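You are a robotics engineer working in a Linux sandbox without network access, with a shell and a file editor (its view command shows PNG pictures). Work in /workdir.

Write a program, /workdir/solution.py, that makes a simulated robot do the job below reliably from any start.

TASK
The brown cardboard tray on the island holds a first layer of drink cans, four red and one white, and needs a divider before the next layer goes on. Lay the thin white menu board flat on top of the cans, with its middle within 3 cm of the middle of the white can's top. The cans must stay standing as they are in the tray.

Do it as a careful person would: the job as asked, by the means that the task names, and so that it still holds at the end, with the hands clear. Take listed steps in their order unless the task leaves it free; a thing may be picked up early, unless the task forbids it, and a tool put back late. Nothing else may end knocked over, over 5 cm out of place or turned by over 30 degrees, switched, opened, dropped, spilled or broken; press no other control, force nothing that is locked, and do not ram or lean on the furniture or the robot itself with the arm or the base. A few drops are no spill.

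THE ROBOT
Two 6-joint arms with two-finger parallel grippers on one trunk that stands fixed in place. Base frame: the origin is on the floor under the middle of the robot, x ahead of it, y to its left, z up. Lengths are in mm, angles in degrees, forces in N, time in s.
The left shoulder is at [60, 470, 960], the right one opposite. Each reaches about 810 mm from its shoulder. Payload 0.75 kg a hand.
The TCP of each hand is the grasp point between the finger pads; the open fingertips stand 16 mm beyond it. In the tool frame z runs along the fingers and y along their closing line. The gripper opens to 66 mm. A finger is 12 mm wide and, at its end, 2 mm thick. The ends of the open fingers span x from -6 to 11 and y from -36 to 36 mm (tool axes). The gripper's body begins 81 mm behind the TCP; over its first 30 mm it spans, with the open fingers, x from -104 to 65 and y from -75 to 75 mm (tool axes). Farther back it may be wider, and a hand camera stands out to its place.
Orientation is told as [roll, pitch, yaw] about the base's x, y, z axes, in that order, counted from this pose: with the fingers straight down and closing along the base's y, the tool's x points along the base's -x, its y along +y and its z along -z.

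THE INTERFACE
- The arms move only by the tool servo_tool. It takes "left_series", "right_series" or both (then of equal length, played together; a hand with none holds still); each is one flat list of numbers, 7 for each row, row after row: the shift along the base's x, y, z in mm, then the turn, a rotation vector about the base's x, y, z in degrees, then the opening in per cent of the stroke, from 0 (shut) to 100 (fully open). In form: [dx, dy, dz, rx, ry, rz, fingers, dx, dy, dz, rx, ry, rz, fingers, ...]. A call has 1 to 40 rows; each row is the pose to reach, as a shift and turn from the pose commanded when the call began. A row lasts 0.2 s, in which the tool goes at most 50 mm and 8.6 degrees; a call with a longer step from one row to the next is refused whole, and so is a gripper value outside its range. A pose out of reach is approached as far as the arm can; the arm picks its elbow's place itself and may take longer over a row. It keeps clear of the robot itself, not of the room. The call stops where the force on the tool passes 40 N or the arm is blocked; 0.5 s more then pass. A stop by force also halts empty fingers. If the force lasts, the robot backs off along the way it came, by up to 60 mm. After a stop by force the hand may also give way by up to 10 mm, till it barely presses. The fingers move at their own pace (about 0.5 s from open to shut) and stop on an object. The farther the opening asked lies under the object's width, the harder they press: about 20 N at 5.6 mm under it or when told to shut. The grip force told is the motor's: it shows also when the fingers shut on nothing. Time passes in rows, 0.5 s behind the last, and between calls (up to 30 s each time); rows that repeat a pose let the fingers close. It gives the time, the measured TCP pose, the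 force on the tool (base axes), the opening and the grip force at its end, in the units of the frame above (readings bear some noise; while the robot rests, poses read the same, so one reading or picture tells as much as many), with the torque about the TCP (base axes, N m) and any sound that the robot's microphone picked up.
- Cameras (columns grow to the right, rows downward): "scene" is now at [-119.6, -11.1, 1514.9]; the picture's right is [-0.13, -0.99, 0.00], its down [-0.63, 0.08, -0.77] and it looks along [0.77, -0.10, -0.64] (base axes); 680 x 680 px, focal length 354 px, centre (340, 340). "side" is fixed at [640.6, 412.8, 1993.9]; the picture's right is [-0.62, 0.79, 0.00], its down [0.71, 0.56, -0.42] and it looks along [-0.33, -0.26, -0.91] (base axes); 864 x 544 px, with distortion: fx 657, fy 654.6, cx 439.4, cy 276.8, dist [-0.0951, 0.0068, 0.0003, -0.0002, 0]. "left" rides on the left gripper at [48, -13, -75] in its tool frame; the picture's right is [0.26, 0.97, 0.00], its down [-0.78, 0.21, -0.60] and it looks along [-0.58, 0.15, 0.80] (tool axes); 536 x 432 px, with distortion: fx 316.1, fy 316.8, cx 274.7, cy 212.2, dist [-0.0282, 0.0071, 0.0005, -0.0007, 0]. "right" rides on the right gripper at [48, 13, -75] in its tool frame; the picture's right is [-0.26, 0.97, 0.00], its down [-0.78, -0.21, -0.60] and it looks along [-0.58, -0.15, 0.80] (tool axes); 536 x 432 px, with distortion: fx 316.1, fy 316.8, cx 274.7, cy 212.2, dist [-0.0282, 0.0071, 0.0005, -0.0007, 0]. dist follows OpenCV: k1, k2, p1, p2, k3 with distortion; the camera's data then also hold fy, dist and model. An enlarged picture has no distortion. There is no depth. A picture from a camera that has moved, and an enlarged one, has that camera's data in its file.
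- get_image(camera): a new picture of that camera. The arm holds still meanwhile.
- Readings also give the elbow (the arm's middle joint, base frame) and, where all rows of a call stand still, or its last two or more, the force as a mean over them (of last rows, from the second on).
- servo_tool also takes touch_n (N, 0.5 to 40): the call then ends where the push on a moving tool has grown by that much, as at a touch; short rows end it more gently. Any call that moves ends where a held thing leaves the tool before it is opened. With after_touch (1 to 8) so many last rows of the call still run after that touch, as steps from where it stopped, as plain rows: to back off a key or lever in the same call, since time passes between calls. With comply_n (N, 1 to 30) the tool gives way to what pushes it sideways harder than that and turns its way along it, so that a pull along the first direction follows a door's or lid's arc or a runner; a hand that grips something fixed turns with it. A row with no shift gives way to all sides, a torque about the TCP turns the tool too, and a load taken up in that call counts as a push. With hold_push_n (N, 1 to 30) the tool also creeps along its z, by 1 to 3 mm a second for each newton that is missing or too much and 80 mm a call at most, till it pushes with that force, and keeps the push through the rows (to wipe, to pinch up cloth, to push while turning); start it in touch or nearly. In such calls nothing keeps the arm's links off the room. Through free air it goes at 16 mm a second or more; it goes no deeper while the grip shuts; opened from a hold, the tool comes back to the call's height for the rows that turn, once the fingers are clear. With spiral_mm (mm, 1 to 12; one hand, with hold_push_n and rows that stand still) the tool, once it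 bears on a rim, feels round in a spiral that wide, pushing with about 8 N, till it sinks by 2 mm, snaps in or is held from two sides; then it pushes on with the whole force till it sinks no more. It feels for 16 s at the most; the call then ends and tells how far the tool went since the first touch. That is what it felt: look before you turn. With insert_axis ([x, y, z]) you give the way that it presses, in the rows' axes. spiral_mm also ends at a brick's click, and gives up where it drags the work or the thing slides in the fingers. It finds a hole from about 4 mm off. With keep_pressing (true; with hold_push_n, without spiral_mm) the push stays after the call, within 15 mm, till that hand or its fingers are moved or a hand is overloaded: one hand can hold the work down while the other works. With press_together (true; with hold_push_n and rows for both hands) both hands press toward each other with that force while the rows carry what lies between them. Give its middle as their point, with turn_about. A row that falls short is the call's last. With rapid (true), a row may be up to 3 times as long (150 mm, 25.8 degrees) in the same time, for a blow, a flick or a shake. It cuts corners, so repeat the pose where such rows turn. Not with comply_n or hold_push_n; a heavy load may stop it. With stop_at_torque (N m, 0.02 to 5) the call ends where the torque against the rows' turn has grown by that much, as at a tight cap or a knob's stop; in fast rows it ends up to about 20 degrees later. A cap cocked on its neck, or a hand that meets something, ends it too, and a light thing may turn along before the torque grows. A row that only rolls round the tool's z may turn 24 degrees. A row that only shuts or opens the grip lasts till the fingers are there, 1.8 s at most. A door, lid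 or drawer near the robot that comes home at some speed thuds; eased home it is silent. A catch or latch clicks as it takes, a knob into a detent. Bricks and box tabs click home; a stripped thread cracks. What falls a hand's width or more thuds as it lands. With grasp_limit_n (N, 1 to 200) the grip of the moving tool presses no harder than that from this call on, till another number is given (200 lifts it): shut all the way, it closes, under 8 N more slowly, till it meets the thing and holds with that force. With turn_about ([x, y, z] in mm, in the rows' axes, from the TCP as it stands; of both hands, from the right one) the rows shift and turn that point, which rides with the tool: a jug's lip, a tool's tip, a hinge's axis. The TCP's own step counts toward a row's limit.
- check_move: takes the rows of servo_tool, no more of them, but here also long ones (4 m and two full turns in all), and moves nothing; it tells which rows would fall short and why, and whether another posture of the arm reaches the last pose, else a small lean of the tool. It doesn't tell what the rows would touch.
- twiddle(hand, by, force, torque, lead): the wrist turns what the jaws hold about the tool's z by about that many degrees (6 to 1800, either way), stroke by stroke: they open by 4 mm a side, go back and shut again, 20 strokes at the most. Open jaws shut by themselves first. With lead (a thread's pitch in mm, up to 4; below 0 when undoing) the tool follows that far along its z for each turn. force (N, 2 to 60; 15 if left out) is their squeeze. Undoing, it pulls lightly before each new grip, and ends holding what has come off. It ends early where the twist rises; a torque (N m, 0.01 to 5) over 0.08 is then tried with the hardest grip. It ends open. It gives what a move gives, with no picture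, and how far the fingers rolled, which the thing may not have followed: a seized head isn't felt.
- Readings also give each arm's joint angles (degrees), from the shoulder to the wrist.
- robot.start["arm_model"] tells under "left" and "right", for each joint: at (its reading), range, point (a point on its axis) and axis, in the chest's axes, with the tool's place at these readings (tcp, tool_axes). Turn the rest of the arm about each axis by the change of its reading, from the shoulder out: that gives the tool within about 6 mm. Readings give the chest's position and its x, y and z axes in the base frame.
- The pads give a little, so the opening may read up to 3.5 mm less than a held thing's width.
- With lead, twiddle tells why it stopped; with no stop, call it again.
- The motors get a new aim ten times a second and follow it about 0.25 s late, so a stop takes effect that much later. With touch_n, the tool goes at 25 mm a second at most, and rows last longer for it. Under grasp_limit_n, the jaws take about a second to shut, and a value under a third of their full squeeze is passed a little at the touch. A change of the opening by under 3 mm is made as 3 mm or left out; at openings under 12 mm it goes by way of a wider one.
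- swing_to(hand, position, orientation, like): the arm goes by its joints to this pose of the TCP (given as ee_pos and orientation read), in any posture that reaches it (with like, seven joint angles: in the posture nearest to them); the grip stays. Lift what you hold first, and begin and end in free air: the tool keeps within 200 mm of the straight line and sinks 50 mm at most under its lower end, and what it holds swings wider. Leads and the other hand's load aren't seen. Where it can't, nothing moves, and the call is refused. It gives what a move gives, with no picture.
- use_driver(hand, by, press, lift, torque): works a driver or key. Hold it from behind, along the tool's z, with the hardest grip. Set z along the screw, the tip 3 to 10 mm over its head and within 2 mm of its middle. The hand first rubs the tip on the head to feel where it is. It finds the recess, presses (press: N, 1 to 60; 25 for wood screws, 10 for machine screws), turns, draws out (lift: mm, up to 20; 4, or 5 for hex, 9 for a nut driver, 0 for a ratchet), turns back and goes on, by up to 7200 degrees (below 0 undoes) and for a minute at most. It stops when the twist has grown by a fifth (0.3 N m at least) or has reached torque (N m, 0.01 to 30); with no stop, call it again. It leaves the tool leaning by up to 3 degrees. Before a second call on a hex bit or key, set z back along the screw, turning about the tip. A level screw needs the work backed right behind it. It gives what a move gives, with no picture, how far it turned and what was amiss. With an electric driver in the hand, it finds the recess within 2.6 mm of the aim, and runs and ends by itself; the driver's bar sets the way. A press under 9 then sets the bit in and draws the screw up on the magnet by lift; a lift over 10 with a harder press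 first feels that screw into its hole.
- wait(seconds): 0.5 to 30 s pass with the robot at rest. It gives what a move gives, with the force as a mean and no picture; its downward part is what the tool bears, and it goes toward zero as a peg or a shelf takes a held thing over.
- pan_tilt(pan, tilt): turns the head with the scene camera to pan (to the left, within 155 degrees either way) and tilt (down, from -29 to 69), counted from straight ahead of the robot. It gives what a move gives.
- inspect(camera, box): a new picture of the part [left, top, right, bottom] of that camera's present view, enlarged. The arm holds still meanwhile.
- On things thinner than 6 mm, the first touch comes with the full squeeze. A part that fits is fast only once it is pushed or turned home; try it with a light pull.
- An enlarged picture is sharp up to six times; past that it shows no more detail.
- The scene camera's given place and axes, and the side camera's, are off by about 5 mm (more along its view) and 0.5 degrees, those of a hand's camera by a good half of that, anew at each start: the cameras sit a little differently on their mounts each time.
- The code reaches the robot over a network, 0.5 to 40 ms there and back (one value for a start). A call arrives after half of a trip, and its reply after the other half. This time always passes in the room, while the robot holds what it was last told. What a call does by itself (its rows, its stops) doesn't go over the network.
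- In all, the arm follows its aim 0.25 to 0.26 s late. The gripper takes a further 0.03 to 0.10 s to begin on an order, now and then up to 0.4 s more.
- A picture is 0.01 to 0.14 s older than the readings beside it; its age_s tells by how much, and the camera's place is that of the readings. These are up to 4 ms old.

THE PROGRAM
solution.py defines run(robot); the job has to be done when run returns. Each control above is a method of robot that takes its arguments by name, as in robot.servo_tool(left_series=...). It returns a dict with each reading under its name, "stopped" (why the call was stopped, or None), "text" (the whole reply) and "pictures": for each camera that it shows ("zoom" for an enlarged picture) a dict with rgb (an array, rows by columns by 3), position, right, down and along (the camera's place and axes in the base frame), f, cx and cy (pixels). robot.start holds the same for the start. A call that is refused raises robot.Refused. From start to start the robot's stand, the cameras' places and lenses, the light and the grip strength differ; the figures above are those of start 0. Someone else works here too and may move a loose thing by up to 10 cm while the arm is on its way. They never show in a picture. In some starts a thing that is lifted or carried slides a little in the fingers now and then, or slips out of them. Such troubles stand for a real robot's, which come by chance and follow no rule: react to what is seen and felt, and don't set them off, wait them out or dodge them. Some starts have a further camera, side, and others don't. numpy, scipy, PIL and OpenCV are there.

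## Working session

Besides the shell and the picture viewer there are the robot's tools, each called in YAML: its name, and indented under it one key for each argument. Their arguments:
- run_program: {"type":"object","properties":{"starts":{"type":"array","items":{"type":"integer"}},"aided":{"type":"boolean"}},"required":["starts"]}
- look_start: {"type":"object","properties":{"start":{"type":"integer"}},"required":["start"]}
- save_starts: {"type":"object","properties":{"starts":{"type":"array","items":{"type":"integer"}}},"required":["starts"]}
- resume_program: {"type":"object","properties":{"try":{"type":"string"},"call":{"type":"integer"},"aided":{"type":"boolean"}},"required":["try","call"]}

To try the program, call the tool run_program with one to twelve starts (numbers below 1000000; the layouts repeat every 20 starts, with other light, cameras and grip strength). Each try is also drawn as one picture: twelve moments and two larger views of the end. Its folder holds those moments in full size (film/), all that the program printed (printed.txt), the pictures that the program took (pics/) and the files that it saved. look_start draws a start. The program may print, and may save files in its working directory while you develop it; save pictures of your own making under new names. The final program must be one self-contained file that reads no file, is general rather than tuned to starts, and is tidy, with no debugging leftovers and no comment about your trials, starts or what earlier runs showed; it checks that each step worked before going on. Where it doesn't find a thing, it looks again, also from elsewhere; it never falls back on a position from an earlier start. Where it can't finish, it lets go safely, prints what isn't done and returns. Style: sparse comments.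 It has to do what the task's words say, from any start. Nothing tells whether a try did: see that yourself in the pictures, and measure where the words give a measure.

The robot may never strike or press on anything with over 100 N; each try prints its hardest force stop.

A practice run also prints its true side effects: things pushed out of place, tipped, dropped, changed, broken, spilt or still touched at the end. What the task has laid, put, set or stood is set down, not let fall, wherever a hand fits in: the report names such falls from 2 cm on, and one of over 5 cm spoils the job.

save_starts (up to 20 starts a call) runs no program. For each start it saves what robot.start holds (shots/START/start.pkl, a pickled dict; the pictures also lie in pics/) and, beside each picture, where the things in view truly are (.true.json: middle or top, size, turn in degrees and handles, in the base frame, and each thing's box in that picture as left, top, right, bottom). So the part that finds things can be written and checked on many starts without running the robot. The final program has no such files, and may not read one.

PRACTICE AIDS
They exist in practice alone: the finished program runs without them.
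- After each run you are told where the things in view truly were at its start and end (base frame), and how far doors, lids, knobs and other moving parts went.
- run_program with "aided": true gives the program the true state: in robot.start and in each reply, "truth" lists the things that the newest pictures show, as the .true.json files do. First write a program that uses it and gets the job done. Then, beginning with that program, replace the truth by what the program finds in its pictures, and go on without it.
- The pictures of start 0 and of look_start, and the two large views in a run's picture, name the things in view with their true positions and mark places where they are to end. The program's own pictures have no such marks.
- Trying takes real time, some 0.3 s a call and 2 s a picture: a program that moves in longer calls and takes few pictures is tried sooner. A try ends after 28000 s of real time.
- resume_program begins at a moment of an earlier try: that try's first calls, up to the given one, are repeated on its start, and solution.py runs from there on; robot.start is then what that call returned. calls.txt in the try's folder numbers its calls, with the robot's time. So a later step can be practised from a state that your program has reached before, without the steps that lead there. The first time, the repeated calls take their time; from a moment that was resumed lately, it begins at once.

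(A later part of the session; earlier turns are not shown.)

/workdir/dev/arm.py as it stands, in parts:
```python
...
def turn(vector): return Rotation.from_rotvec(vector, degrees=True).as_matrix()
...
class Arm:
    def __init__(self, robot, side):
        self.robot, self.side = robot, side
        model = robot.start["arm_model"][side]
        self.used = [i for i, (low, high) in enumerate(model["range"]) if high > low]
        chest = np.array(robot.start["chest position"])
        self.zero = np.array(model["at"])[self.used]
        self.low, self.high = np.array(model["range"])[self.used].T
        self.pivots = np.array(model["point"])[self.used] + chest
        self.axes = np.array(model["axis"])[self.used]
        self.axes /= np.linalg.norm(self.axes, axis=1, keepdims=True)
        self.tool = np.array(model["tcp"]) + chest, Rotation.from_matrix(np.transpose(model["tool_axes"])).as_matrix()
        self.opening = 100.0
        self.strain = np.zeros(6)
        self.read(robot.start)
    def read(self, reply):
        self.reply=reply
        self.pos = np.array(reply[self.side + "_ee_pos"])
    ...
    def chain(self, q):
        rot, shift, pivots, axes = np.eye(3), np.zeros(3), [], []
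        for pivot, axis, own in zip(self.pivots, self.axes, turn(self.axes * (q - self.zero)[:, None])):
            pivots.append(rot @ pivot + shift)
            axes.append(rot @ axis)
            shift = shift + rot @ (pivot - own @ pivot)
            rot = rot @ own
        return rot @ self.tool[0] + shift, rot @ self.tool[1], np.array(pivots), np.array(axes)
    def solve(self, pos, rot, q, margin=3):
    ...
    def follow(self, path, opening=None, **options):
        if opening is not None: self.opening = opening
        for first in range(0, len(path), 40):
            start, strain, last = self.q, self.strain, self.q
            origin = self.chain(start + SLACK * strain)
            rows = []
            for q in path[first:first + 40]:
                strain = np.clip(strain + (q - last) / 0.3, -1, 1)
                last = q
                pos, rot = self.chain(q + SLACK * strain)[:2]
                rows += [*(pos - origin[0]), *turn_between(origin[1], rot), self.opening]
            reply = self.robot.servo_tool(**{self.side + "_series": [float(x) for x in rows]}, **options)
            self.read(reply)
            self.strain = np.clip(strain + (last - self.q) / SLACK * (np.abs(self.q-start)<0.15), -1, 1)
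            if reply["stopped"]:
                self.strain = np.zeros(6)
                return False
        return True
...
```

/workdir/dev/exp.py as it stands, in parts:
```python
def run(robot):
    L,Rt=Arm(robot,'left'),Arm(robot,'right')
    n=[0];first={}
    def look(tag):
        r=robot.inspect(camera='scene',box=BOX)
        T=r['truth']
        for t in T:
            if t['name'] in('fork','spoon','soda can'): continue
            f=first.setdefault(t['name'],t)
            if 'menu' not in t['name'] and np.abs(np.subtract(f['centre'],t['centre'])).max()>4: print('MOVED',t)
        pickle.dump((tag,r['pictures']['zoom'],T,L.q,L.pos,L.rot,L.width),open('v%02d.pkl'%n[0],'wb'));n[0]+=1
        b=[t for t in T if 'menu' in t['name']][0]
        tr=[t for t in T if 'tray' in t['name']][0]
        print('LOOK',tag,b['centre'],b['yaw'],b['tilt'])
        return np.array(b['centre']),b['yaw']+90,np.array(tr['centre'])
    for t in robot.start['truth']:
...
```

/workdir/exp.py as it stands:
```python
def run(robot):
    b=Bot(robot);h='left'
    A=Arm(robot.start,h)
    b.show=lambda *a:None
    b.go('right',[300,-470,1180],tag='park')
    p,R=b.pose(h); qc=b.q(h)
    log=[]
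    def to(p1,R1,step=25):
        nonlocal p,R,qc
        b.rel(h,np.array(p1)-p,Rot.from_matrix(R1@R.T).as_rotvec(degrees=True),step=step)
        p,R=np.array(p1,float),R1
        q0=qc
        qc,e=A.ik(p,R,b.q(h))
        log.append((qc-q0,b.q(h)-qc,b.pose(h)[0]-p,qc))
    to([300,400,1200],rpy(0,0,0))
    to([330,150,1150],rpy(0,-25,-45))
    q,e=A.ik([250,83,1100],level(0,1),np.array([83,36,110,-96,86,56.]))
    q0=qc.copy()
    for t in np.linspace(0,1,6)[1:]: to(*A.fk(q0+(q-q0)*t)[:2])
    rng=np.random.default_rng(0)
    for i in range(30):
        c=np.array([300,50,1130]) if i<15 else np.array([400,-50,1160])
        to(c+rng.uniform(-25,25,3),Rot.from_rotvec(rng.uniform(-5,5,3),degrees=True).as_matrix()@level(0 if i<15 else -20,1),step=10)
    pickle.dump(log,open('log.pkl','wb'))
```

run_program:
  starts: [0,1,2,3,4,5,6,7,8,9]
  aided: true

```text
start 0: the program crashed; ended at 6 s after 4 calls; force stops 0; side effects: none; picture: runs/006_start0/film.png
truly, at the start (base frame, mm): magnetic menu board middle [560.0, 80.0, 922.0], turned -90.0 degrees; soda can middle [540.0, -170.0, 985.0], turned -90.0 degrees; soda can middle [485.0, -245.0, 985.0], turned -90.0 degrees; soda can middle [485.0, -95.0, 985.0], turned -90.0 degrees; cardboard tray middle [540.0, -170.0, 955.0], turned -90.0 degrees; fork middle [466.0, 394.0, 1020.0], turned 47.0 degrees; fork middle [458.0, 386.0, 1020.0], turned 48.0 degrees; soda can middle [595.0, -245.0, 985.0], turned -90.0 degrees; soda can middle [595.0, -95.0, 985.0], turned -90.0 degrees; fork middle [425.0, 349.0, 1015.0], turned 48.0 degrees; fork middle [422.0, 345.0, 1015.0], turned 48.0 degrees; spoon middle [489.0, 335.0, 1016.0], turned -132.0 degrees; cutlery caddy middle [455.0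, 340.0, 994.0], turned -42.0 degrees; spoon middle [484.0, 330.0, 1015.0], turned -132.0 degrees; spoon middle [452.0, 295.0, 1020.0], turned -132.0 degrees; spoon middle [444.0, 285.0, 1021.0], turned -132.0 degrees
truly, at the end (base frame, mm): magnetic menu board middle [560.0, 80.0, 922.0], turned -90.0 degrees; soda can middle [540.0, -170.0, 985.0], turned -90.0 degrees; fork middle [425.0, 349.0, 1015.0], turned 48.0 degrees; fork middle [422.0, 345.0, 1015.0], turned 48.0 degrees; fork middle [458.0, 386.0, 1020.0], turned 48.0 degrees; fork middle [466.0, 394.0, 1020.0], turned 47.0 degrees; spoon middle [452.0, 295.0, 1020.0], turned -132.0 degrees; spoon middle [444.0, 285.0, 1021.0], turned -132.0 degrees; spoon middle [489.0, 335.0, 1016.0], turned -132.0 degrees; spoon middle [484.0, 330.0, 1015.0], turned -132.0 degrees; cutlery caddy middle [455.0, 340.0, 994.0], turned -42.0 degrees; soda can middle [485.0, -245.0, 985.0], turned -90.0 degrees; soda can middle [595.0, -245.0, 985.0], turned -90.0 degrees
START [560.0, 80.0, 922.0] -90.0
park t 3.0 [ 300.2 -472.3 1193. ] err [ 0.2 -2.3  3.   0.4  0.  -0. ] F [ 2.4  0.5 -7.5] w 65.9  [([560.0, 80.0, 922.0], -90.0, 0)] []
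park t 4.9 [ 292.7  471.  1199.2] err [ 2.7  1.  -0.8  0.3  0.6 -0.1] F [ -8.7   0.9 -12.5] w 0.0  [([560.0, 80.0, 922.0], -90.0, 0)] []
Traceback (most recent call last):
  File "solution.py", line 124, in run
    c,yaw,tray=look('first');edge=tray[0]-190
               ~~~~^^^^^^^^^
  File "solution.py", line 115, in look
    tr=[t for t in T if 'tray' in t['name']][0]
       ~~~~~~~~~~~~~~~~~~~~~~~~~~~~~~~~~~~~~^^^
IndexError: list index out of range

start 1: the program crashed; ended at 5 s after 4 calls; force stops 0; side effects: none; picture: runs/006_start1/film.png
truly, at the start (base frame, mm): magnetic menu board middle [560.0, 180.0, 922.0], turned -90.0 degrees; soda can middle [540.0, -70.0, 985.0], turned -90.0 degrees; fork middle [458.0, 486.0, 1020.0], turned 48.0 degrees; fork middle [466.0, 494.0, 1020.0], turned 47.0 degrees; fork middle [425.0, 449.0, 1015.0], turned 48.0 degrees; fork middle [422.0, 445.0, 1015.0], turned 48.0 degrees; cutlery caddy middle [455.0, 440.0, 994.0], turned -42.0 degrees; spoon middle [489.0, 435.0, 1016.0], turned -132.0 degrees; spoon middle [484.0, 430.0, 1015.0], turned -132.0 degrees; spoon middle [452.0, 395.0, 1020.0], turned -132.0 degrees; spoon middle [444.0, 385.0, 1021.0], turned -132.0 degrees; soda can middle [485.0, -145.0, 985.0], turned -90.0 degrees
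truly, at the end (base frame, mm): magnetic menu board middle [560.0, 180.0, 922.0], turned -90.0 degrees; soda can middle [540.0, -70.0, 985.0], turned -90.0 degrees; fork middle [422.0, 445.0, 1015.0], turned 48.0 degrees; fork middle [425.0, 449.0, 1015.0], turned 48.0 degrees; spoon middle [444.0, 385.0, 1021.0], turned -132.0 degrees; spoon middle [452.0, 395.0, 1020.0], turned -132.0 degrees; fork middle [458.0, 486.0, 1020.0], turned 48.0 degrees; fork middle [466.0, 494.0, 1020.0], turned 47.0 degrees; spoon middle [484.0, 430.0, 1015.0], turned -132.0 degrees; spoon middle [489.0, 435.0, 1016.0], turned -132.0 degrees; cutlery caddy middle [455.0, 440.0, 994.0], turned -42.0 degrees; soda can middle [485.0, -145.0, 985.0], turned -90.0 degrees
START [560.0, 180.0, 922.0] -90.0
park t 1.0 [ 300.6 -470.3 1186.5] err [ 0.6 -0.3 -3.5 -0.1  0.5  0. ] F [ -8.8  -0.3 -12. ] w 66.0  [([560.0, 180.0, 922.0], -90.0, 0)] []
park t 3.3 [ 293.7  468.8 1197.5] err [ 3.7 -1.2 -2.5  0.4  0.7  0.2] F [ -9.   -0.3 -11.6] w 0.0  [([560.0, 180.0, 922.0], -90.0, 0)] []
Traceback (most recent call last):
  File "solution.py", line 124, in run
    c,yaw,tray=look('first');edge=tray[0]-190
               ~~~~^^^^^^^^^
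  File "solution.py", line 115, in look
    tr=[t for t in T if 'tray' in t['name']][0]
       ~~~~~~~~~~~~~~~~~~~~~~~~~~~~~~~~~~~~~^^^
IndexError: list index out of range

start 2: the program crashed; ended at 8 s after 4 calls; force stops 0; side effects: none; picture: runs/006_start2/film.png
truly, at the start (base frame, mm): magnetic menu board middle [510.0, 180.0, 922.0], turned -90.0 degrees; soda can middle [490.0, -70.0, 985.0], turned -90.0 degrees; soda can middle [435.0, -145.0, 985.0], turned -90.0 degrees; soda can middle [435.0, 5.0, 985.0], turned -90.0 degrees; spoon middle [394.0, 385.0, 1021.0], turned -132.0 degrees; spoon middle [403.0, 395.0, 1020.0], turned -132.0 degrees; cardboard tray middle [490.0, -70.0, 955.0], turned -90.0 degrees; spoon middle [434.0, 430.0, 1015.0], turned -132.0 degrees; spoon middle [439.0, 435.0, 1016.0], turned -132.0 degrees; fork middle [372.0, 445.0, 1015.0], turned 48.0 degrees; fork middle [375.0, 448.0, 1015.0], turned 48.0 degrees; soda can middle [545.0, -145.0, 985.0], turned -90.0 degrees; soda can middle [545.0, 5.0, 985.0], turned -90.0 degrees; cutlery caddy middle [405.0, 440.0, 994.0], turned -42.0 degrees; fork middle [408.0, 486.0, 1020.0], turned 48.0 degrees
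truly, at the end (base frame, mm): magnetic menu board middle [510.0, 180.0, 922.0], turned -90.0 degrees; soda can middle [490.0, -70.0, 985.0], turned -90.0 degrees; fork middle [372.0, 445.0, 1015.0], turned 48.0 degrees; fork middle [375.0, 448.0, 1015.0], turned 48.0 degrees; spoon middle [394.0, 385.0, 1021.0], turned -132.0 degrees; spoon middle [403.0, 395.0, 1020.0], turned -132.0 degrees; fork middle [408.0, 486.0, 1020.0], turned 48.0 degrees; spoon middle [434.0, 430.0, 1015.0], turned -132.0 degrees; spoon middle [439.0, 435.0, 1016.0], turned -132.0 degrees; cutlery caddy middle [405.0, 440.0, 994.0], turned -42.0 degrees; soda can middle [435.0, -145.0, 985.0], turned -90.0 degrees
START [510.0, 180.0, 922.0] -90.0
park t 3.8 [ 297.2 -470.8 1196.7] err [-2.8 -0.8  6.7  0.8  0.  -0.1] F [ -2.4   0.5 -10.6] w 66.0  [([510.0, 180.0, 922.0], -90.0, 0)] []
park t 6.7 [ 289.7  471.8 1206.4] err [-0.3  1.8  6.4 -0.6 -0.1 -0.1] F [ 2.2 -0.8 -7.1] w 0.0  [([510.0, 180.0, 922.0], -90.0, 0)] []
Traceback (most recent call last):
  File "solution.py", line 124, in run
    c,yaw,tray=look('first');edge=tray[0]-190
               ~~~~^^^^^^^^^
  File "solution.py", line 115, in look
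    tr=[t for t in T if 'tray' in t['name']][0]
       ~~~~~~~~~~~~~~~~~~~~~~~~~~~~~~~~~~~~~^^^
IndexError: list index out of range

start 3: the program crashed; ended at 8 s after 4 calls; force stops 0; side effects: none; picture: runs/006_start3/film.png
truly, at the start (base frame, mm): magnetic menu board middle [460.0, 130.0, 922.0], turned -90.0 degrees; soda can middle [440.0, -120.0, 985.0], turned -90.0 degrees; soda can middle [385.0, -45.0, 985.0], turned -90.0 degrees; soda can middle [385.0, -195.0, 985.0], turned -90.0 degrees; spoon middle [344.0, 335.0, 1021.0], turned -132.0 degrees; spoon middle [352.0, 345.0, 1020.0], turned -132.0 degrees; cardboard tray middle [440.0, -120.0, 955.0], turned -90.0 degrees; spoon middle [384.0, 380.0, 1015.0], turned -132.0 degrees; soda can middle [495.0, -45.0, 985.0], turned -90.0 degrees; soda can middle [495.0, -195.0, 985.0], turned -90.0 degrees; spoon middle [389.0, 385.0, 1016.0], turned -132.0 degrees; fork middle [322.0, 395.0, 1015.0], turned 48.0 degrees; fork middle [325.0, 399.0, 1015.0], turned 48.0 degrees; cutlery caddy middle [355.0, 390.0, 994.0], turned -42.0 degrees; fork middle [358.0, 436.0, 1020.0], turned 48.0 degrees
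truly, at the end (base frame, mm): magnetic menu board middle [460.0, 130.0, 922.0], turned -90.0 degrees; soda can middle [440.0, -120.0, 985.0], turned -90.0 degrees; fork middle [358.0, 436.0, 1020.0], turned 48.0 degrees; fork middle [366.0, 444.0, 1020.0], turned 47.0 degrees; fork middle [325.0, 399.0, 1015.0], turned 48.0 degrees; fork middle [322.0, 395.0, 1015.0], turned 48.0 degrees; spoon middle [389.0, 385.0, 1016.0], turned -132.0 degrees; spoon middle [384.0, 380.0, 1015.0], turned -132.0 degrees; spoon middle [352.0, 345.0, 1020.0], turned -132.0 degrees; spoon middle [344.0, 335.0, 1021.0], turned -132.0 degrees; cutlery caddy middle [355.0, 390.0, 994.0], turned -42.0 degrees; soda can middle [385.0, -195.0, 985.0], turned -90.0 degrees; soda can middle [495.0, -195.0, 985.0], turned -90.0 degrees
START [460.0, 130.0, 922.0] -90.0
park t 3.6 [ 298.5 -472.5 1195.8] err [-1.5 -2.5  5.8  0.8 -0.3  0.1] F [ -8.    0.6 -12.5] w 65.9  [([460.0, 130.0, 922.0], -90.0, 0)] []
park t 7.0 [ 288.9  471.9 1204. ] err [-1.1  1.9  4.  -0.8  0.  -0.1] F [ -9.   -0.8 -13.2] w 0.0  [([460.0, 130.0, 922.0], -90.0, 0)] []
Traceback (most recent call last):
  File "solution.py", line 124, in run
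    c,yaw,tray=look('first');edge=tray[0]-190
               ~~~~^^^^^^^^^
  File "solution.py", line 115, in look
    tr=[t for t in T if 'tray' in t['name']][0]
       ~~~~~~~~~~~~~~~~~~~~~~~~~~~~~~~~~~~~~^^^
IndexError: list index out of range

start 4: the program crashed; ended at 8 s after 4 calls; force stops 0; side effects: none; picture: runs/006_start4/film.png
truly, at the start (base frame, mm): magnetic menu board middle [560.0, 80.0, 922.0], turned -90.0 degrees; soda can middle [540.0, -170.0, 985.0], turned -90.0 degrees; spoon middle [444.0, 285.0, 1021.0], turned -132.0 degrees; spoon middle [452.0, 295.0, 1020.0], turned -132.0 degrees; soda can middle [485.0, -95.0, 985.0], turned -90.0 degrees; soda can middle [485.0, -245.0, 985.0], turned -90.0 degrees; fork middle [422.0, 345.0, 1015.0], turned 48.0 degrees; fork middle [425.0, 349.0, 1015.0], turned 48.0 degrees; spoon middle [484.0, 330.0, 1015.0], turned -132.0 degrees; spoon middle [489.0, 335.0, 1016.0], turned -132.0 degrees; cutlery caddy middle [455.0, 340.0, 994.0], turned -42.0 degrees; cardboard tray middle [540.0, -170.0, 955.0], turned -90.0 degrees; fork middle [458.0, 386.0, 1020.0], turned 48.0 degrees; fork middle [466.0, 394.0, 1020.0], turned 47.0 degrees; soda can middle [595.0, -95.0, 985.0], turned -90.0 degrees; soda can middle [595.0, -245.0, 985.0], turned -90.0 degrees
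truly, at the end (base frame, mm): magnetic menu board middle [560.0, 80.0, 922.0], turned -90.0 degrees; soda can middle [540.0, -170.0, 985.0], turned -90.0 degrees; fork middle [425.0, 349.0, 1015.0], turned 48.0 degrees; fork middle [422.0, 345.0, 1015.0], turned 48.0 degrees; fork middle [458.0, 386.0, 1020.0], turned 48.0 degrees; fork middle [466.0, 394.0, 1020.0], turned 47.0 degrees; spoon middle [452.0, 295.0, 1020.0], turned -132.0 degrees; spoon middle [444.0, 285.0, 1021.0], turned -132.0 degrees; spoon middle [489.0, 335.0, 1016.0], turned -132.0 degrees; spoon middle [484.0, 330.0, 1015.0], turned -132.0 degrees; cutlery caddy middle [455.0, 340.0, 994.0], turned -42.0 degrees; soda can middle [485.0, -245.0, 985.0], turned -90.0 degrees; soda can middle [595.0, -245.0, 985.0], turned -90.0 degrees
START [560.0, 80.0, 922.0] -90.0
park t 3.6 [ 297.7 -470.4 1193.8] err [-2.3 -0.4  3.8  0.7 -0.1  0.2] F [ -6.6   0.8 -10.8] w 66.0  [([560.0, 80.0, 922.0], -90.0, 0)] []
park t 7.2 [ 287.   474.5 1205.5] err [-3.   4.5  5.5 -0.9 -0.3 -0.2] F [ -7.9  -0.9 -13.6] w 0.0  [([560.0, 80.0, 922.0], -90.0, 0)] []
Traceback (most recent call last):
  File "solution.py", line 124, in run
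    c,yaw,tray=look('first');edge=tray[0]-190
               ~~~~^^^^^^^^^
  File "solution.py", line 115, in look
    tr=[t for t in T if 'tray' in t['name']][0]
       ~~~~~~~~~~~~~~~~~~~~~~~~~~~~~~~~~~~~~^^^
IndexError: list index out of range

start 5: the program crashed; ended at 8 s after 4 calls; force stops 0; side effects: none; picture: runs/006_start5/film.png
truly, at the start (base frame, mm): magnetic menu board middle [560.0, 180.0, 922.0], turned -90.0 degrees; soda can middle [540.0, -70.0, 985.0], turned -90.0 degrees; spoon middle [444.0, 385.0, 1021.0], turned -132.0 degrees; soda can middle [485.0, -145.0, 985.0], turned -90.0 degrees; soda can middle [485.0, 5.0, 985.0], turned -90.0 degrees; spoon middle [452.0, 395.0, 1020.0], turned -132.0 degrees; fork middle [422.0, 445.0, 1015.0], turned 48.0 degrees; spoon middle [484.0, 430.0, 1015.0], turned -132.0 degrees; fork middle [425.0, 449.0, 1015.0], turned 48.0 degrees; spoon middle [489.0, 435.0, 1016.0], turned -132.0 degrees; cardboard tray middle [540.0, -70.0, 955.0], turned -90.0 degrees; cutlery caddy middle [455.0, 440.0, 994.0], turned -42.0 degrees; soda can middle [595.0, -145.0, 985.0], turned -90.0 degrees; soda can middle [595.0, 5.0, 985.0], turned -90.0 degrees; fork middle [458.0, 486.0, 1020.0], turned 48.0 degrees; fork middle [466.0, 494.0, 1020.0], turned 47.0 degrees
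truly, at the end (base frame, mm): magnetic menu board middle [560.0, 180.0, 922.0], turned -90.0 degrees; soda can middle [540.0, -70.0, 985.0], turned -90.0 degrees; fork middle [422.0, 445.0, 1015.0], turned 48.0 degrees; fork middle [425.0, 449.0, 1015.0], turned 48.0 degrees; spoon middle [444.0, 385.0, 1021.0], turned -132.0 degrees; spoon middle [452.0, 395.0, 1020.0], turned -132.0 degrees; fork middle [458.0, 486.0, 1020.0], turned 48.0 degrees; fork middle [466.0, 494.0, 1020.0], turned 47.0 degrees; spoon middle [484.0, 430.0, 1015.0], turned -132.0 degrees; spoon middle [489.0, 435.0, 1016.0], turned -132.0 degrees; cutlery caddy middle [455.0, 440.0, 994.0], turned -42.0 degrees; soda can middle [485.0, -145.0, 985.0], turned -90.0 degrees
START [560.0, 180.0, 922.0] -90.0
park t 3.8 [ 298.1 -474.7 1197.5] err [-1.9 -4.7  7.5  1.  -0.2 -0.3] F [ -5.7   1.  -12.5] w 66.0  [([560.0, 180.0, 922.0], -90.0, 0)] []
park t 6.7 [ 286.7  472.6 1204.9] err [-3.3  2.6  4.9 -0.6 -0.2  0. ] F [ 0.6 -0.6 -8.1] w 0.0  [([560.0, 180.0, 922.0], -90.0, 0)] []
Traceback (most recent call last):
  File "solution.py", line 124, in run
    c,yaw,tray=look('first');edge=tray[0]-190
               ~~~~^^^^^^^^^
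  File "solution.py", line 115, in look
    tr=[t for t in T if 'tray' in t['name']][0]
       ~~~~~~~~~~~~~~~~~~~~~~~~~~~~~~~~~~~~~^^^
IndexError: list index out of range

start 6: the program crashed; ended at 5 s after 4 calls; force stops 0; side effects: none; picture: runs/006_start6/film.png
truly, at the start (base frame, mm): magnetic menu board middle [510.0, 180.0, 922.0], turned -90.0 degrees; soda can middle [490.0, -70.0, 985.0], turned -90.0 degrees; spoon middle [394.0, 385.0, 1021.0], turned -132.0 degrees; spoon middle [402.0, 395.0, 1020.0], turned -132.0 degrees; soda can middle [435.0, 5.0, 985.0], turned -90.0 degrees; spoon middle [434.0, 430.0, 1015.0], turned -132.0 degrees; spoon middle [439.0, 435.0, 1016.0], turned -132.0 degrees; fork middle [372.0, 445.0, 1015.0], turned 48.0 degrees; fork middle [375.0, 449.0, 1015.0], turned 48.0 degrees; cutlery caddy middle [405.0, 440.0, 994.0], turned -42.0 degrees; soda can middle [545.0, 5.0, 985.0], turned -90.0 degrees; fork middle [408.0, 486.0, 1020.0], turned 48.0 degrees; fork middle [416.0, 494.0, 1020.0], turned 47.0 degrees; cardboard tray middle [490.0, -70.0, 955.0], turned -90.0 degrees; soda can middle [435.0, -145.0, 985.0], turned -90.0 degrees; soda can middle [545.0, -145.0, 985.0], turned -90.0 degrees
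truly, at the end (base frame, mm): magnetic menu board middle [510.0, 180.0, 922.0], turned -90.0 degrees; soda can middle [490.0, -70.0, 985.0], turned -90.0 degrees; fork middle [372.0, 445.0, 1015.0], turned 48.0 degrees; fork middle [375.0, 449.0, 1015.0], turned 48.0 degrees; spoon middle [394.0, 385.0, 1021.0], turned -132.0 degrees; spoon middle [402.0, 395.0, 1020.0], turned -132.0 degrees; fork middle [408.0, 486.0, 1020.0], turned 48.0 degrees; fork middle [416.0, 494.0, 1020.0], turned 47.0 degrees; spoon middle [434.0, 430.0, 1015.0], turned -132.0 degrees; spoon middle [439.0, 435.0, 1016.0], turned -132.0 degrees; cutlery caddy middle [405.0, 440.0, 994.0], turned -42.0 degrees; soda can middle [435.0, -145.0, 985.0], turned -90.0 degrees
START [510.0, 180.0, 922.0] -90.0
park t 1.0 [ 302.2 -470.2 1186.9] err [ 2.2 -0.2 -3.1 -0.1  0.7 -0.1] F [ -9.8   1.7 -12.1] w 66.1  [([510.0, 180.0, 922.0], -90.0, 0)] []
park t 3.9 [ 288.5  470.6 1204.5] err [-1.5  0.6  4.5 -0.6 -0.   0.2] F [  0.4  -1.  -10.3] w 0.0  [([510.0, 180.0, 922.0], -90.0, 0)] []
Traceback (most recent call last):
  File "solution.py", line 124, in run
    c,yaw,tray=look('first');edge=tray[0]-190
               ~~~~^^^^^^^^^
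  File "solution.py", line 115, in look
    tr=[t for t in T if 'tray' in t['name']][0]
       ~~~~~~~~~~~~~~~~~~~~~~~~~~~~~~~~~~~~~^^^
IndexError: list index out of range

start 7: the program crashed; ended at 8 s after 4 calls; force stops 0; side effects: none; picture: runs/006_start7/film.png
truly, at the start (base frame, mm): magnetic menu board middle [460.0, 130.0, 922.0], turned -90.0 degrees; soda can middle [440.0, -120.0, 985.0], turned -90.0 degrees; soda can middle [385.0, -45.0, 985.0], turned -90.0 degrees; soda can middle [385.0, -195.0, 985.0], turned -90.0 degrees; spoon middle [344.0, 335.0, 1021.0], turned -132.0 degrees; cardboard tray middle [440.0, -120.0, 955.0], turned -90.0 degrees; soda can middle [495.0, -45.0, 985.0], turned -90.0 degrees; soda can middle [495.0, -195.0, 985.0], turned -90.0 degrees; spoon middle [384.0, 380.0, 1015.0], turned -132.0 degrees; spoon middle [389.0, 385.0, 1016.0], turned -132.0 degrees; fork middle [322.0, 395.0, 1015.0], turned 48.0 degrees; cutlery caddy middle [355.0, 390.0, 994.0], turned -42.0 degrees; fork middle [358.0, 436.0, 1020.0], turned 48.0 degrees
truly, at the end (base frame, mm): magnetic menu board middle [460.0, 130.0, 922.0], turned -90.0 degrees; soda can middle [440.0, -120.0, 985.0], turned -90.0 degrees; fork middle [358.0, 436.0, 1020.0], turned 48.0 degrees; fork middle [322.0, 395.0, 1015.0], turned 48.0 degrees; spoon middle [389.0, 385.0, 1016.0], turned -132.0 degrees; spoon middle [384.0, 380.0, 1015.0], turned -132.0 degrees; spoon middle [344.0, 335.0, 1021.0], turned -132.0 degrees; cutlery caddy middle [355.0, 390.0, 994.0], turned -42.0 degrees; soda can middle [385.0, -195.0, 985.0], turned -90.0 degrees; soda can middle [495.0, -195.0, 985.0], turned -90.0 degrees
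START [460.0, 130.0, 922.0] -90.0
park t 3.8 [ 298.1 -474.  1197.5] err [-1.9 -4.   7.5  1.  -0.2  0.1] F [ -5.3   0.5 -10.8] w 66.0  [([460.0, 130.0, 922.0], -90.0, 0)] []
park t 7.3 [ 287.5  472.3 1207.1] err [-2.5  2.3  7.1 -0.7 -0.4  0.2] F [ -9.2  -0.2 -13.9] w 0.0  [([460.0, 130.0, 922.0], -90.0, 0)] []
Traceback (most recent call last):
  File "solution.py", line 124, in run
    c,yaw,tray=look('first');edge=tray[0]-190
               ~~~~^^^^^^^^^
  File "solution.py", line 115, in look
    tr=[t for t in T if 'tray' in t['name']][0]
       ~~~~~~~~~~~~~~~~~~~~~~~~~~~~~~~~~~~~~^^^
IndexError: list index out of range

start 8: the program crashed; ended at 5 s after 4 calls; force stops 0; side effects: none; picture: runs/006_start8/film.png
truly, at the start (base frame, mm): magnetic menu board middle [560.0, 80.0, 922.0], turned -90.0 degrees; soda can middle [540.0, -170.0, 985.0], turned -90.0 degrees; fork middle [425.0, 348.0, 1015.0], turned 48.0 degrees; fork middle [422.0, 345.0, 1015.0], turned 48.0 degrees; fork middle [458.0, 386.0, 1020.0], turned 48.0 degrees; fork middle [466.0, 394.0, 1020.0], turned 47.0 degrees; spoon middle [453.0, 294.0, 1020.0], turned -132.0 degrees; spoon middle [489.0, 335.0, 1016.0], turned -132.0 degrees; spoon middle [444.0, 285.0, 1021.0], turned -132.0 degrees; spoon middle [484.0, 330.0, 1015.0], turned -132.0 degrees; cutlery caddy middle [455.0, 340.0, 994.0], turned -42.0 degrees; soda can middle [485.0, -95.0, 985.0], turned -90.0 degrees; soda can middle [485.0, -245.0, 985.0], turned -90.0 degrees; cardboard tray middle [540.0, -170.0, 955.0], turned -90.0 degrees; soda can middle [595.0, -95.0, 985.0], turned -90.0 degrees; soda can middle [595.0, -245.0, 985.0], turned -90.0 degrees
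truly, at the end (base frame, mm): magnetic menu board middle [560.0, 80.0, 922.0], turned -90.0 degrees; soda can middle [540.0, -170.0, 985.0], turned -90.0 degrees; fork middle [425.0, 348.0, 1015.0], turned 48.0 degrees; fork middle [422.0, 345.0, 1015.0], turned 48.0 degrees; fork middle [458.0, 386.0, 1020.0], turned 48.0 degrees; fork middle [466.0, 394.0, 1020.0], turned 47.0 degrees; spoon middle [453.0, 294.0, 1020.0], turned -132.0 degrees; spoon middle [444.0, 285.0, 1021.0], turned -132.0 degrees; spoon middle [489.0, 335.0, 1016.0], turned -132.0 degrees; spoon middle [484.0, 330.0, 1015.0], turned -132.0 degrees; cutlery caddy middle [455.0, 340.0, 994.0], turned -42.0 degrees; soda can middle [485.0, -245.0, 985.0], turned -90.0 degrees; soda can middle [595.0, -245.0, 985.0], turned -90.0 degrees
START [560.0, 80.0, 922.0] -90.0
park t 3.4 [ 299.1 -471.6 1193.9] err [-0.9 -1.6  3.9  0.6  0.3 -0. ] F [ -7.5   0.5 -12.9] w 66.0  [([560.0, 80.0, 922.0], -90.0, 0)] []
park t 4.3 [ 291.5  469.9 1197. ] err [ 1.5 -0.1 -3.  -0.   0.6  0.1] F [ -8.6   1.1 -13.5] w 0.0  [([560.0, 80.0, 922.0], -90.0, 0)] []
Traceback (most recent call last):
  File "solution.py", line 124, in run
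    c,yaw,tray=look('first');edge=tray[0]-190
               ~~~~^^^^^^^^^
  File "solution.py", line 115, in look
    tr=[t for t in T if 'tray' in t['name']][0]
       ~~~~~~~~~~~~~~~~~~~~~~~~~~~~~~~~~~~~~^^^
IndexError: list index out of range

start 9: the program crashed; ended at 5 s after 4 calls; force stops 0; side effects: none; picture: runs/006_start9/film.png
truly, at the start (base frame, mm): magnetic menu board middle [560.0, 180.0, 922.0], turned -90.0 degrees; soda can middle [540.0, -70.0, 985.0], turned -90.0 degrees; spoon middle [444.0, 385.0, 1021.0], turned -132.0 degrees; spoon middle [452.0, 395.0, 1020.0], turned -132.0 degrees; soda can middle [485.0, 5.0, 985.0], turned -90.0 degrees; fork middle [422.0, 445.0, 1015.0], turned 48.0 degrees; spoon middle [484.0, 430.0, 1015.0], turned -132.0 degrees; fork middle [425.0, 449.0, 1015.0], turned 48.0 degrees; spoon middle [489.0, 435.0, 1016.0], turned -132.0 degrees; cutlery caddy middle [455.0, 440.0, 994.0], turned -42.0 degrees; fork middle [458.0, 486.0, 1020.0], turned 48.0 degrees; fork middle [466.0, 494.0, 1020.0], turned 47.0 degrees; soda can middle [595.0, 5.0, 985.0], turned -90.0 degrees; cardboard tray middle [540.0, -70.0, 955.0], turned -90.0 degrees; soda can middle [485.0, -145.0, 985.0], turned -90.0 degrees
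truly, at the end (base frame, mm): magnetic menu board middle [560.0, 180.0, 922.0], turned -90.0 degrees; soda can middle [540.0, -70.0, 985.0], turned -90.0 degrees; fork middle [422.0, 445.0, 1015.0], turned 48.0 degrees; fork middle [425.0, 449.0, 1015.0], turned 48.0 degrees; spoon middle [444.0, 385.0, 1021.0], turned -132.0 degrees; spoon middle [452.0, 395.0, 1020.0], turned -132.0 degrees; fork middle [458.0, 486.0, 1020.0], turned 48.0 degrees; fork middle [466.0, 494.0, 1020.0], turned 47.0 degrees; spoon middle [484.0, 430.0, 1015.0], turned -132.0 degrees; spoon middle [489.0, 435.0, 1016.0], turned -132.0 degrees; cutlery caddy middle [455.0, 440.0, 994.0], turned -42.0 degrees; soda can middle [485.0, -145.0, 985.0], turned -90.0 degrees
START [560.0, 180.0, 922.0] -90.0
park t 1.0 [ 302.3 -470.4 1186.5] err [ 2.3 -0.4 -3.5 -0.   0.5 -0.1] F [-10.6  -0.8 -13.4] w 66.0  [([560.0, 180.0, 922.0], -90.0, 0)] []
park t 3.9 [ 288.2  472.2 1206.8] err [-1.8  2.2  6.8 -0.6  0.   0. ] F [ 1.6 -0.5 -8.6] w 0.0  [([560.0, 180.0, 922.0], -90.0, 0)] []
Traceback (most recent call last):
  File "solution.py", line 124, in run
    c,yaw,tray=look('first');edge=tray[0]-190
               ~~~~^^^^^^^^^
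  File "solution.py", line 115, in look
    tr=[t for t in T if 'tray' in t['name']][0]
       ~~~~~~~~~~~~~~~~~~~~~~~~~~~~~~~~~~~~~^^^
IndexError: list index out of range
```

```bash
cd /workdir; python3 - <<'E'
s=open('dev/exp.py').read()
s=s.replace("tr=[t for t in T if 'tray' in t['name']][0]","tr=([t for t in T if 'soda' in t['name']]+[t for t in robot.start['truth'] if 'soda' in t['name']])[0]")
s=s.replace("if t['name'] in('fork','spoon','soda can'): continue","if t['name'] in('fork','spoon') or t['name']=='soda can' and t is not T[1]: continue")
s=s.replace("return np.array(b['centre']),b['yaw']+90,np.array(tr['centre'])","return np.array(b['centre']),b['yaw']+90,W")
s=s.replace("    n=[0];first={}\n","    n=[0];first={};W=np.array([t for t in robot.start['truth'] if 'soda' in t['name']][0]['centre'])\n")
s=s.replace("def run(robot):","def run(robot):\n    import sys,traceback\n    sys.stdout=open('log.txt','w')\n    try: run2(robot)\n    except Exception: traceback.print_exc(file=sys.stdout)\n    sys.stdout.flush()\ndef run2(robot):")
open('dev/exp.py','w').write(s)
E
cat dev/arm.py dev/exp.py > solution.py
```

```text
(no output)
```

run_program:
  starts: [0]
  aided: true

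```text
start 0: the program ran to its end; ended at 58 s after 40 calls; force stops 0; side effects: none; picture: runs/007_start0/film.png
truly, at the start (base frame, mm): magnetic menu board middle [560.0, 80.0, 922.0], turned -90.0 degrees; soda can middle [540.0, -170.0, 985.0], turned -90.0 degrees; soda can middle [485.0, -245.0, 985.0], turned -90.0 degrees; soda can middle [485.0, -95.0, 985.0], turned -90.0 degrees; cardboard tray middle [540.0, -170.0, 955.0], turned -90.0 degrees; fork middle [466.0, 394.0, 1020.0], turned 47.0 degrees; fork middle [458.0, 386.0, 1020.0], turned 48.0 degrees; soda can middle [595.0, -245.0, 985.0], turned -90.0 degrees; soda can middle [595.0, -95.0, 985.0], turned -90.0 degrees; fork middle [425.0, 349.0, 1015.0], turned 48.0 degrees; fork middle [422.0, 345.0, 1015.0], turned 48.0 degrees; spoon middle [489.0, 335.0, 1016.0], turned -132.0 degrees; cutlery caddy middle [455.0, 340.0, 994.0], turned -42.0 degrees; spoon middle [484.0, 330.0, 1015.0], turned -132.0 degrees; spoon middle [452.0, 295.0, 1020.0], turned -132.0 degrees; spoon middle [444.0, 285.0, 1021.0], turned -132.0 degrees
truly, at the end (base frame, mm): magnetic menu board middle [538.0, -173.0, 1048.0], turned -101.0 degrees; soda can middle [540.0, -170.0, 985.0], turned -90.0 degrees; spoon middle [444.0, 285.0, 1021.0], turned -132.0 degrees; spoon middle [452.0, 295.0, 1020.0], turned -132.0 degrees; fork middle [422.0, 345.0, 1015.0], turned 48.0 degrees; fork middle [425.0, 349.0, 1015.0], turned 48.0 degrees; spoon middle [484.0, 330.0, 1015.0], turned -132.0 degrees; spoon middle [489.0, 335.0, 1016.0], turned -132.0 degrees; fork middle [458.0, 386.0, 1020.0], turned 48.0 degrees; cutlery caddy middle [455.0, 340.0, 994.0], turned -42.0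 degrees; fork middle [466.0, 394.0, 1020.0], turned 47.0 degrees; soda can middle [485.0, -245.0, 985.0], turned -90.0 degrees; soda can middle [595.0, -245.0, 985.0], turned -90.0 degrees
```

```bash
cd /workdir; cat runs/007_start0/log.txt | cut -c1-200
```

```text
START [560.0, 80.0, 922.0] -90.0
park t 3.0 [ 300.5 -472.6 1192.8] err [ 0.5 -2.6  2.8  0.4 -0.  -0.1] F [ 2.3  0.5 -7.7] w 65.9  [([560.0, 80.0, 922.0], -90.0, 0)] []
park t 4.9 [ 292.6  471.  1199.2] err [ 2.6  1.  -0.8  0.3  0.6 -0.1] F [ -8.7   0.9 -12.5] w 0.0  [([560.0, 80.0, 922.0], -90.0, 0)] []
LOOK first [560.0, 80.0, 922.0] -90.0 0
a t 9.0 [ 329.9  177.3 1175.6] err [-0.1 -2.7 -4.4  0.4 -0.2  0.2] F [-8.4  8.8 -8.6] w 0.0  [([560.0, 80.0, 922.0], -90.0, 0)] []
hover t 12.0 [510.   79.1 974. ] err [-5.  -0.9 -8.  -0.2  0.4 -0. ] F [-14.5  11.6  -2.4] w 0.0  [([560.0, 80.0, 922.0], -90.0, 0)] []
LOOK hover [560.0, 80.0, 922.0] -90.0 0
low t 13.4 [515.   83.8 950.7] err [ 0.   3.8  0.7  0.2  0.4 -0.1] F [ 1.1 -2.7  5.4] w 0.0  [([560.0, 80.0, 922.0], -90.0, 0)] []
down t 14.5 [515.8  86.  943.2] err [ 0.8  2.2 -1.5  0.3 -0.1  0.3] F [ 3.3 -2.1  5.6] w 0.0  [([560.0, 80.0, 922.0], -90.0, 0)] []
down t 15.6 [516.2  84.7 940. ] err [ 0.4 -1.3  2.8 -0.5 -0.5  0.4] F [ 3.8 -2.7  8.8] w 0.0  [([561.0, 79.0, 922.0], -90.0, 0)] []
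down t 16.8 [516.6  84.4 939.9] err [ 0.4 -0.3  5.9 -0.7 -0.2 -0. ] F [-14.   12.1   5.1] w 0.0  [([561.0, 79.0, 922.0], -90.0, 0)] []
press t 17.9 [516.9  84.2 939.8] err [ 0.3 -0.2  5.9 -0.3 -0.3 -0.1] F [-13.1  11.9   7.1] w 0.0  [([561.0, 79.0, 922.0], -90.0, 0)] []
drag t 21.5 [383.1  83.9 940.1] err [ 3.2 -0.3  0.3  0.2 -0.8 -0.4] F [ 7.3 -6.8  3.2] w 0.0  [([427.0, 78.0, 922.0], -90.0, 0)] []
up t 23.2 [376.2  82.5 989.3] err [ -6.9  -1.4 -10.8   1.    1.5  -0.2] F [-0.3 -1.9 -8.1] w 0.0  [([425.0, 79.0, 922.0], -90.0, 0)] []
up t 24.8 [ 332.8  150.1 1084.5] err [ 2.8  0.1  4.5 -0.3  0.   0.4] F [  7.9 -10.4   2.4] w 0.0  [([425.0, 79.0, 922.0], -90.0, 0)] []
swing t 29.1 [ 251.8  100.3 1041.1] err None F [ 2.1 -3.3  5.8] w 53.1  [([425.0, 79.0, 922.0], -90.0, 0)] []
LOOK dragged [425.0, 79.0, 922.0] -90.0 0
pre t 31.3 [251.2  93.8 925. ] err [-2.2  1.3  2.   0.  -0.3 -0.8] F [0.3 8.9 6.5] w 53.1  [([425.0, 79.0, 922.0], -90.0, 0)] []
pre t 32.0 [253.   92.7 921.5] err [-0.4  0.2 -1.5 -0.3 -0.   0.4] F [-0.5  9.2  6.6] w 53.1  [([425.0, 79.0, 922.0], -90.0, 0)] []
LOOK pre [425.0, 79.0, 922.0] -90.0 0
in t 34.0 [315.4  78.8 919.6] err [-1.6 -0.2 -3.4  0.   0.5 -0.2] F [-3.   9.5  6.3] w 53.1  [([425.0, 79.0, 922.0], -90.0, 0)] []
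in t 34.7 [317.9  78.4 920.4] err [ 0.9 -0.6 -2.6  0.6  0.2 -0.3] F [-1.6  4.6 -3.1] w 53.1  [([425.0, 79.0, 922.0], -90.0, 0)] []
shut t 36.5 [318.4  77.6 924.9] err None F [-0.7  1.4  0.3] w 3.2  [([425.0, 78.0, 922.0], -90.0, 0)] []
LOOK shut [425.0, 78.0, 922.0] -90.0 0
lift t 37.9 [318.1  81.3 947.4] err [ 1.1  2.3 -5.6  0.3  1.1  0.2] F [  2.4 -11.  -12. ] w 3.2  [([424.0, 82.0, 939.0], -89.0, 3)] []
lift t 40.4 [ 338.2   74.4 1092.6] err [ 1.2 -4.6 -0.4 -0.5  0.4 -0.2] F [-1.6 -0.9 -9.2] w 3.2  [([445.0, 72.0, 1083.0], -91.0, 4)] []
LOOK lifted [445.0, 72.0, 1084.0] -91.0 4
over t 44.5 [ 433.8 -151.9 1073.1] err [  0.2  -0.7 -11.9   0.6   0.2  -0.1] F [-10.7  27.9  -1.8] w 3.2  [([538.0, -175.0, 1067.0], -101.0, 3)] []
over t 45.2 [ 435.  -152.  1092.3] err [ 1.4 -0.8  7.3 -0.8 -0.   0. ] F [-7.9 23.2 -3.2] w 3.2  [([539.0, -175.0, 1087.0], -101.0, 4)] []
LOOK over [539.0, -175.0, 1087.0] -101.0 4
lower t 47.2 [ 434.2 -148.6 1050.6] err [ 0.6  2.6 -7.4  0.9 -0.5  0.3] F [  7.1 -16.2   1.5] w 3.2  [([538.0, -171.0, 1049.0], -101.0, 0)] []
lower t 48.1 [ 434.  -149.7 1053.4] err [ 0.4  1.5  3.4 -0.1  0.   0.3] F [-7.4 20.7  2. ] w 3.5  [([538.0, -173.0, 1051.0], -101.0, 2)] []
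LOOK down [538.0, -173.0, 1051.0] -101.0 2
open t 50.7 [ 433.5 -150.  1054. ] err None F [0.2 3.1 0.1] w 52.8  [([538.0, -173.0, 1048.0], -101.0, 0)] []
LOOK open [538.0, -173.0, 1048.0] -101.0 0
back t 52.5 [ 406.7 -142.7 1041.9] err [ 0.9 -2.7 -8.1  0.3  0.5  0.2] F [  8.9 -29.   -3.7] w 52.8  [([538.0, -173.0, 1048.0], -101.0, 0)] []
back t 54.0 [ 363.  -121.8 1052.6] err [-1.1  1.4  2.6 -0.2  0.1 -0.2] F [  6.6 -24.9  -3.9] w 52.8  [([538.0, -173.0, 1048.0], -101.0, 0)] []
LOOK back [538.0, -173.0, 1048.0] -101.0 0
away t 58.0 [ 250.1  252.4 1172.2] err [ 0.1  2.4 22.2 -1.8 -0.7 -0.1] F [ 4.1 -9.7  3.7] w 52.8  [([538.0, -173.0, 1048.0], -101.0, 0)] []
LOOK end [538.0, -173.0, 1048.0] -101.0 0
```

```bash
cd /workdir; python3 - <<'E'
s=open('dev/arm.py').read()
s=s.replace("        self.read(robot.start)\n","        self.read(robot.start)\n        self.aim=(self.pos,self.rot);self.log=[]\n")
s=s.replace("            self.read(reply)\n","""            self.read(reply)
            self.aim=(self.aim[0]+rows[-7:-4],turn(rows[-4:-1])@self.aim[1])
            self.log.append((start,np.array(path[first:first+40]),self.solve(*self.aim,self.q,0),self.q,self.chain(self.q)[2],self.pos,self.width,reply['stopped']))
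            pickle.dump(self.log,open(self.side+'.pkl','wb'))
""")
open('dev/arm.py','w').write(s)
E
cat dev/arm.py dev/exp.py > solution.py
```

```text
(no output)
```

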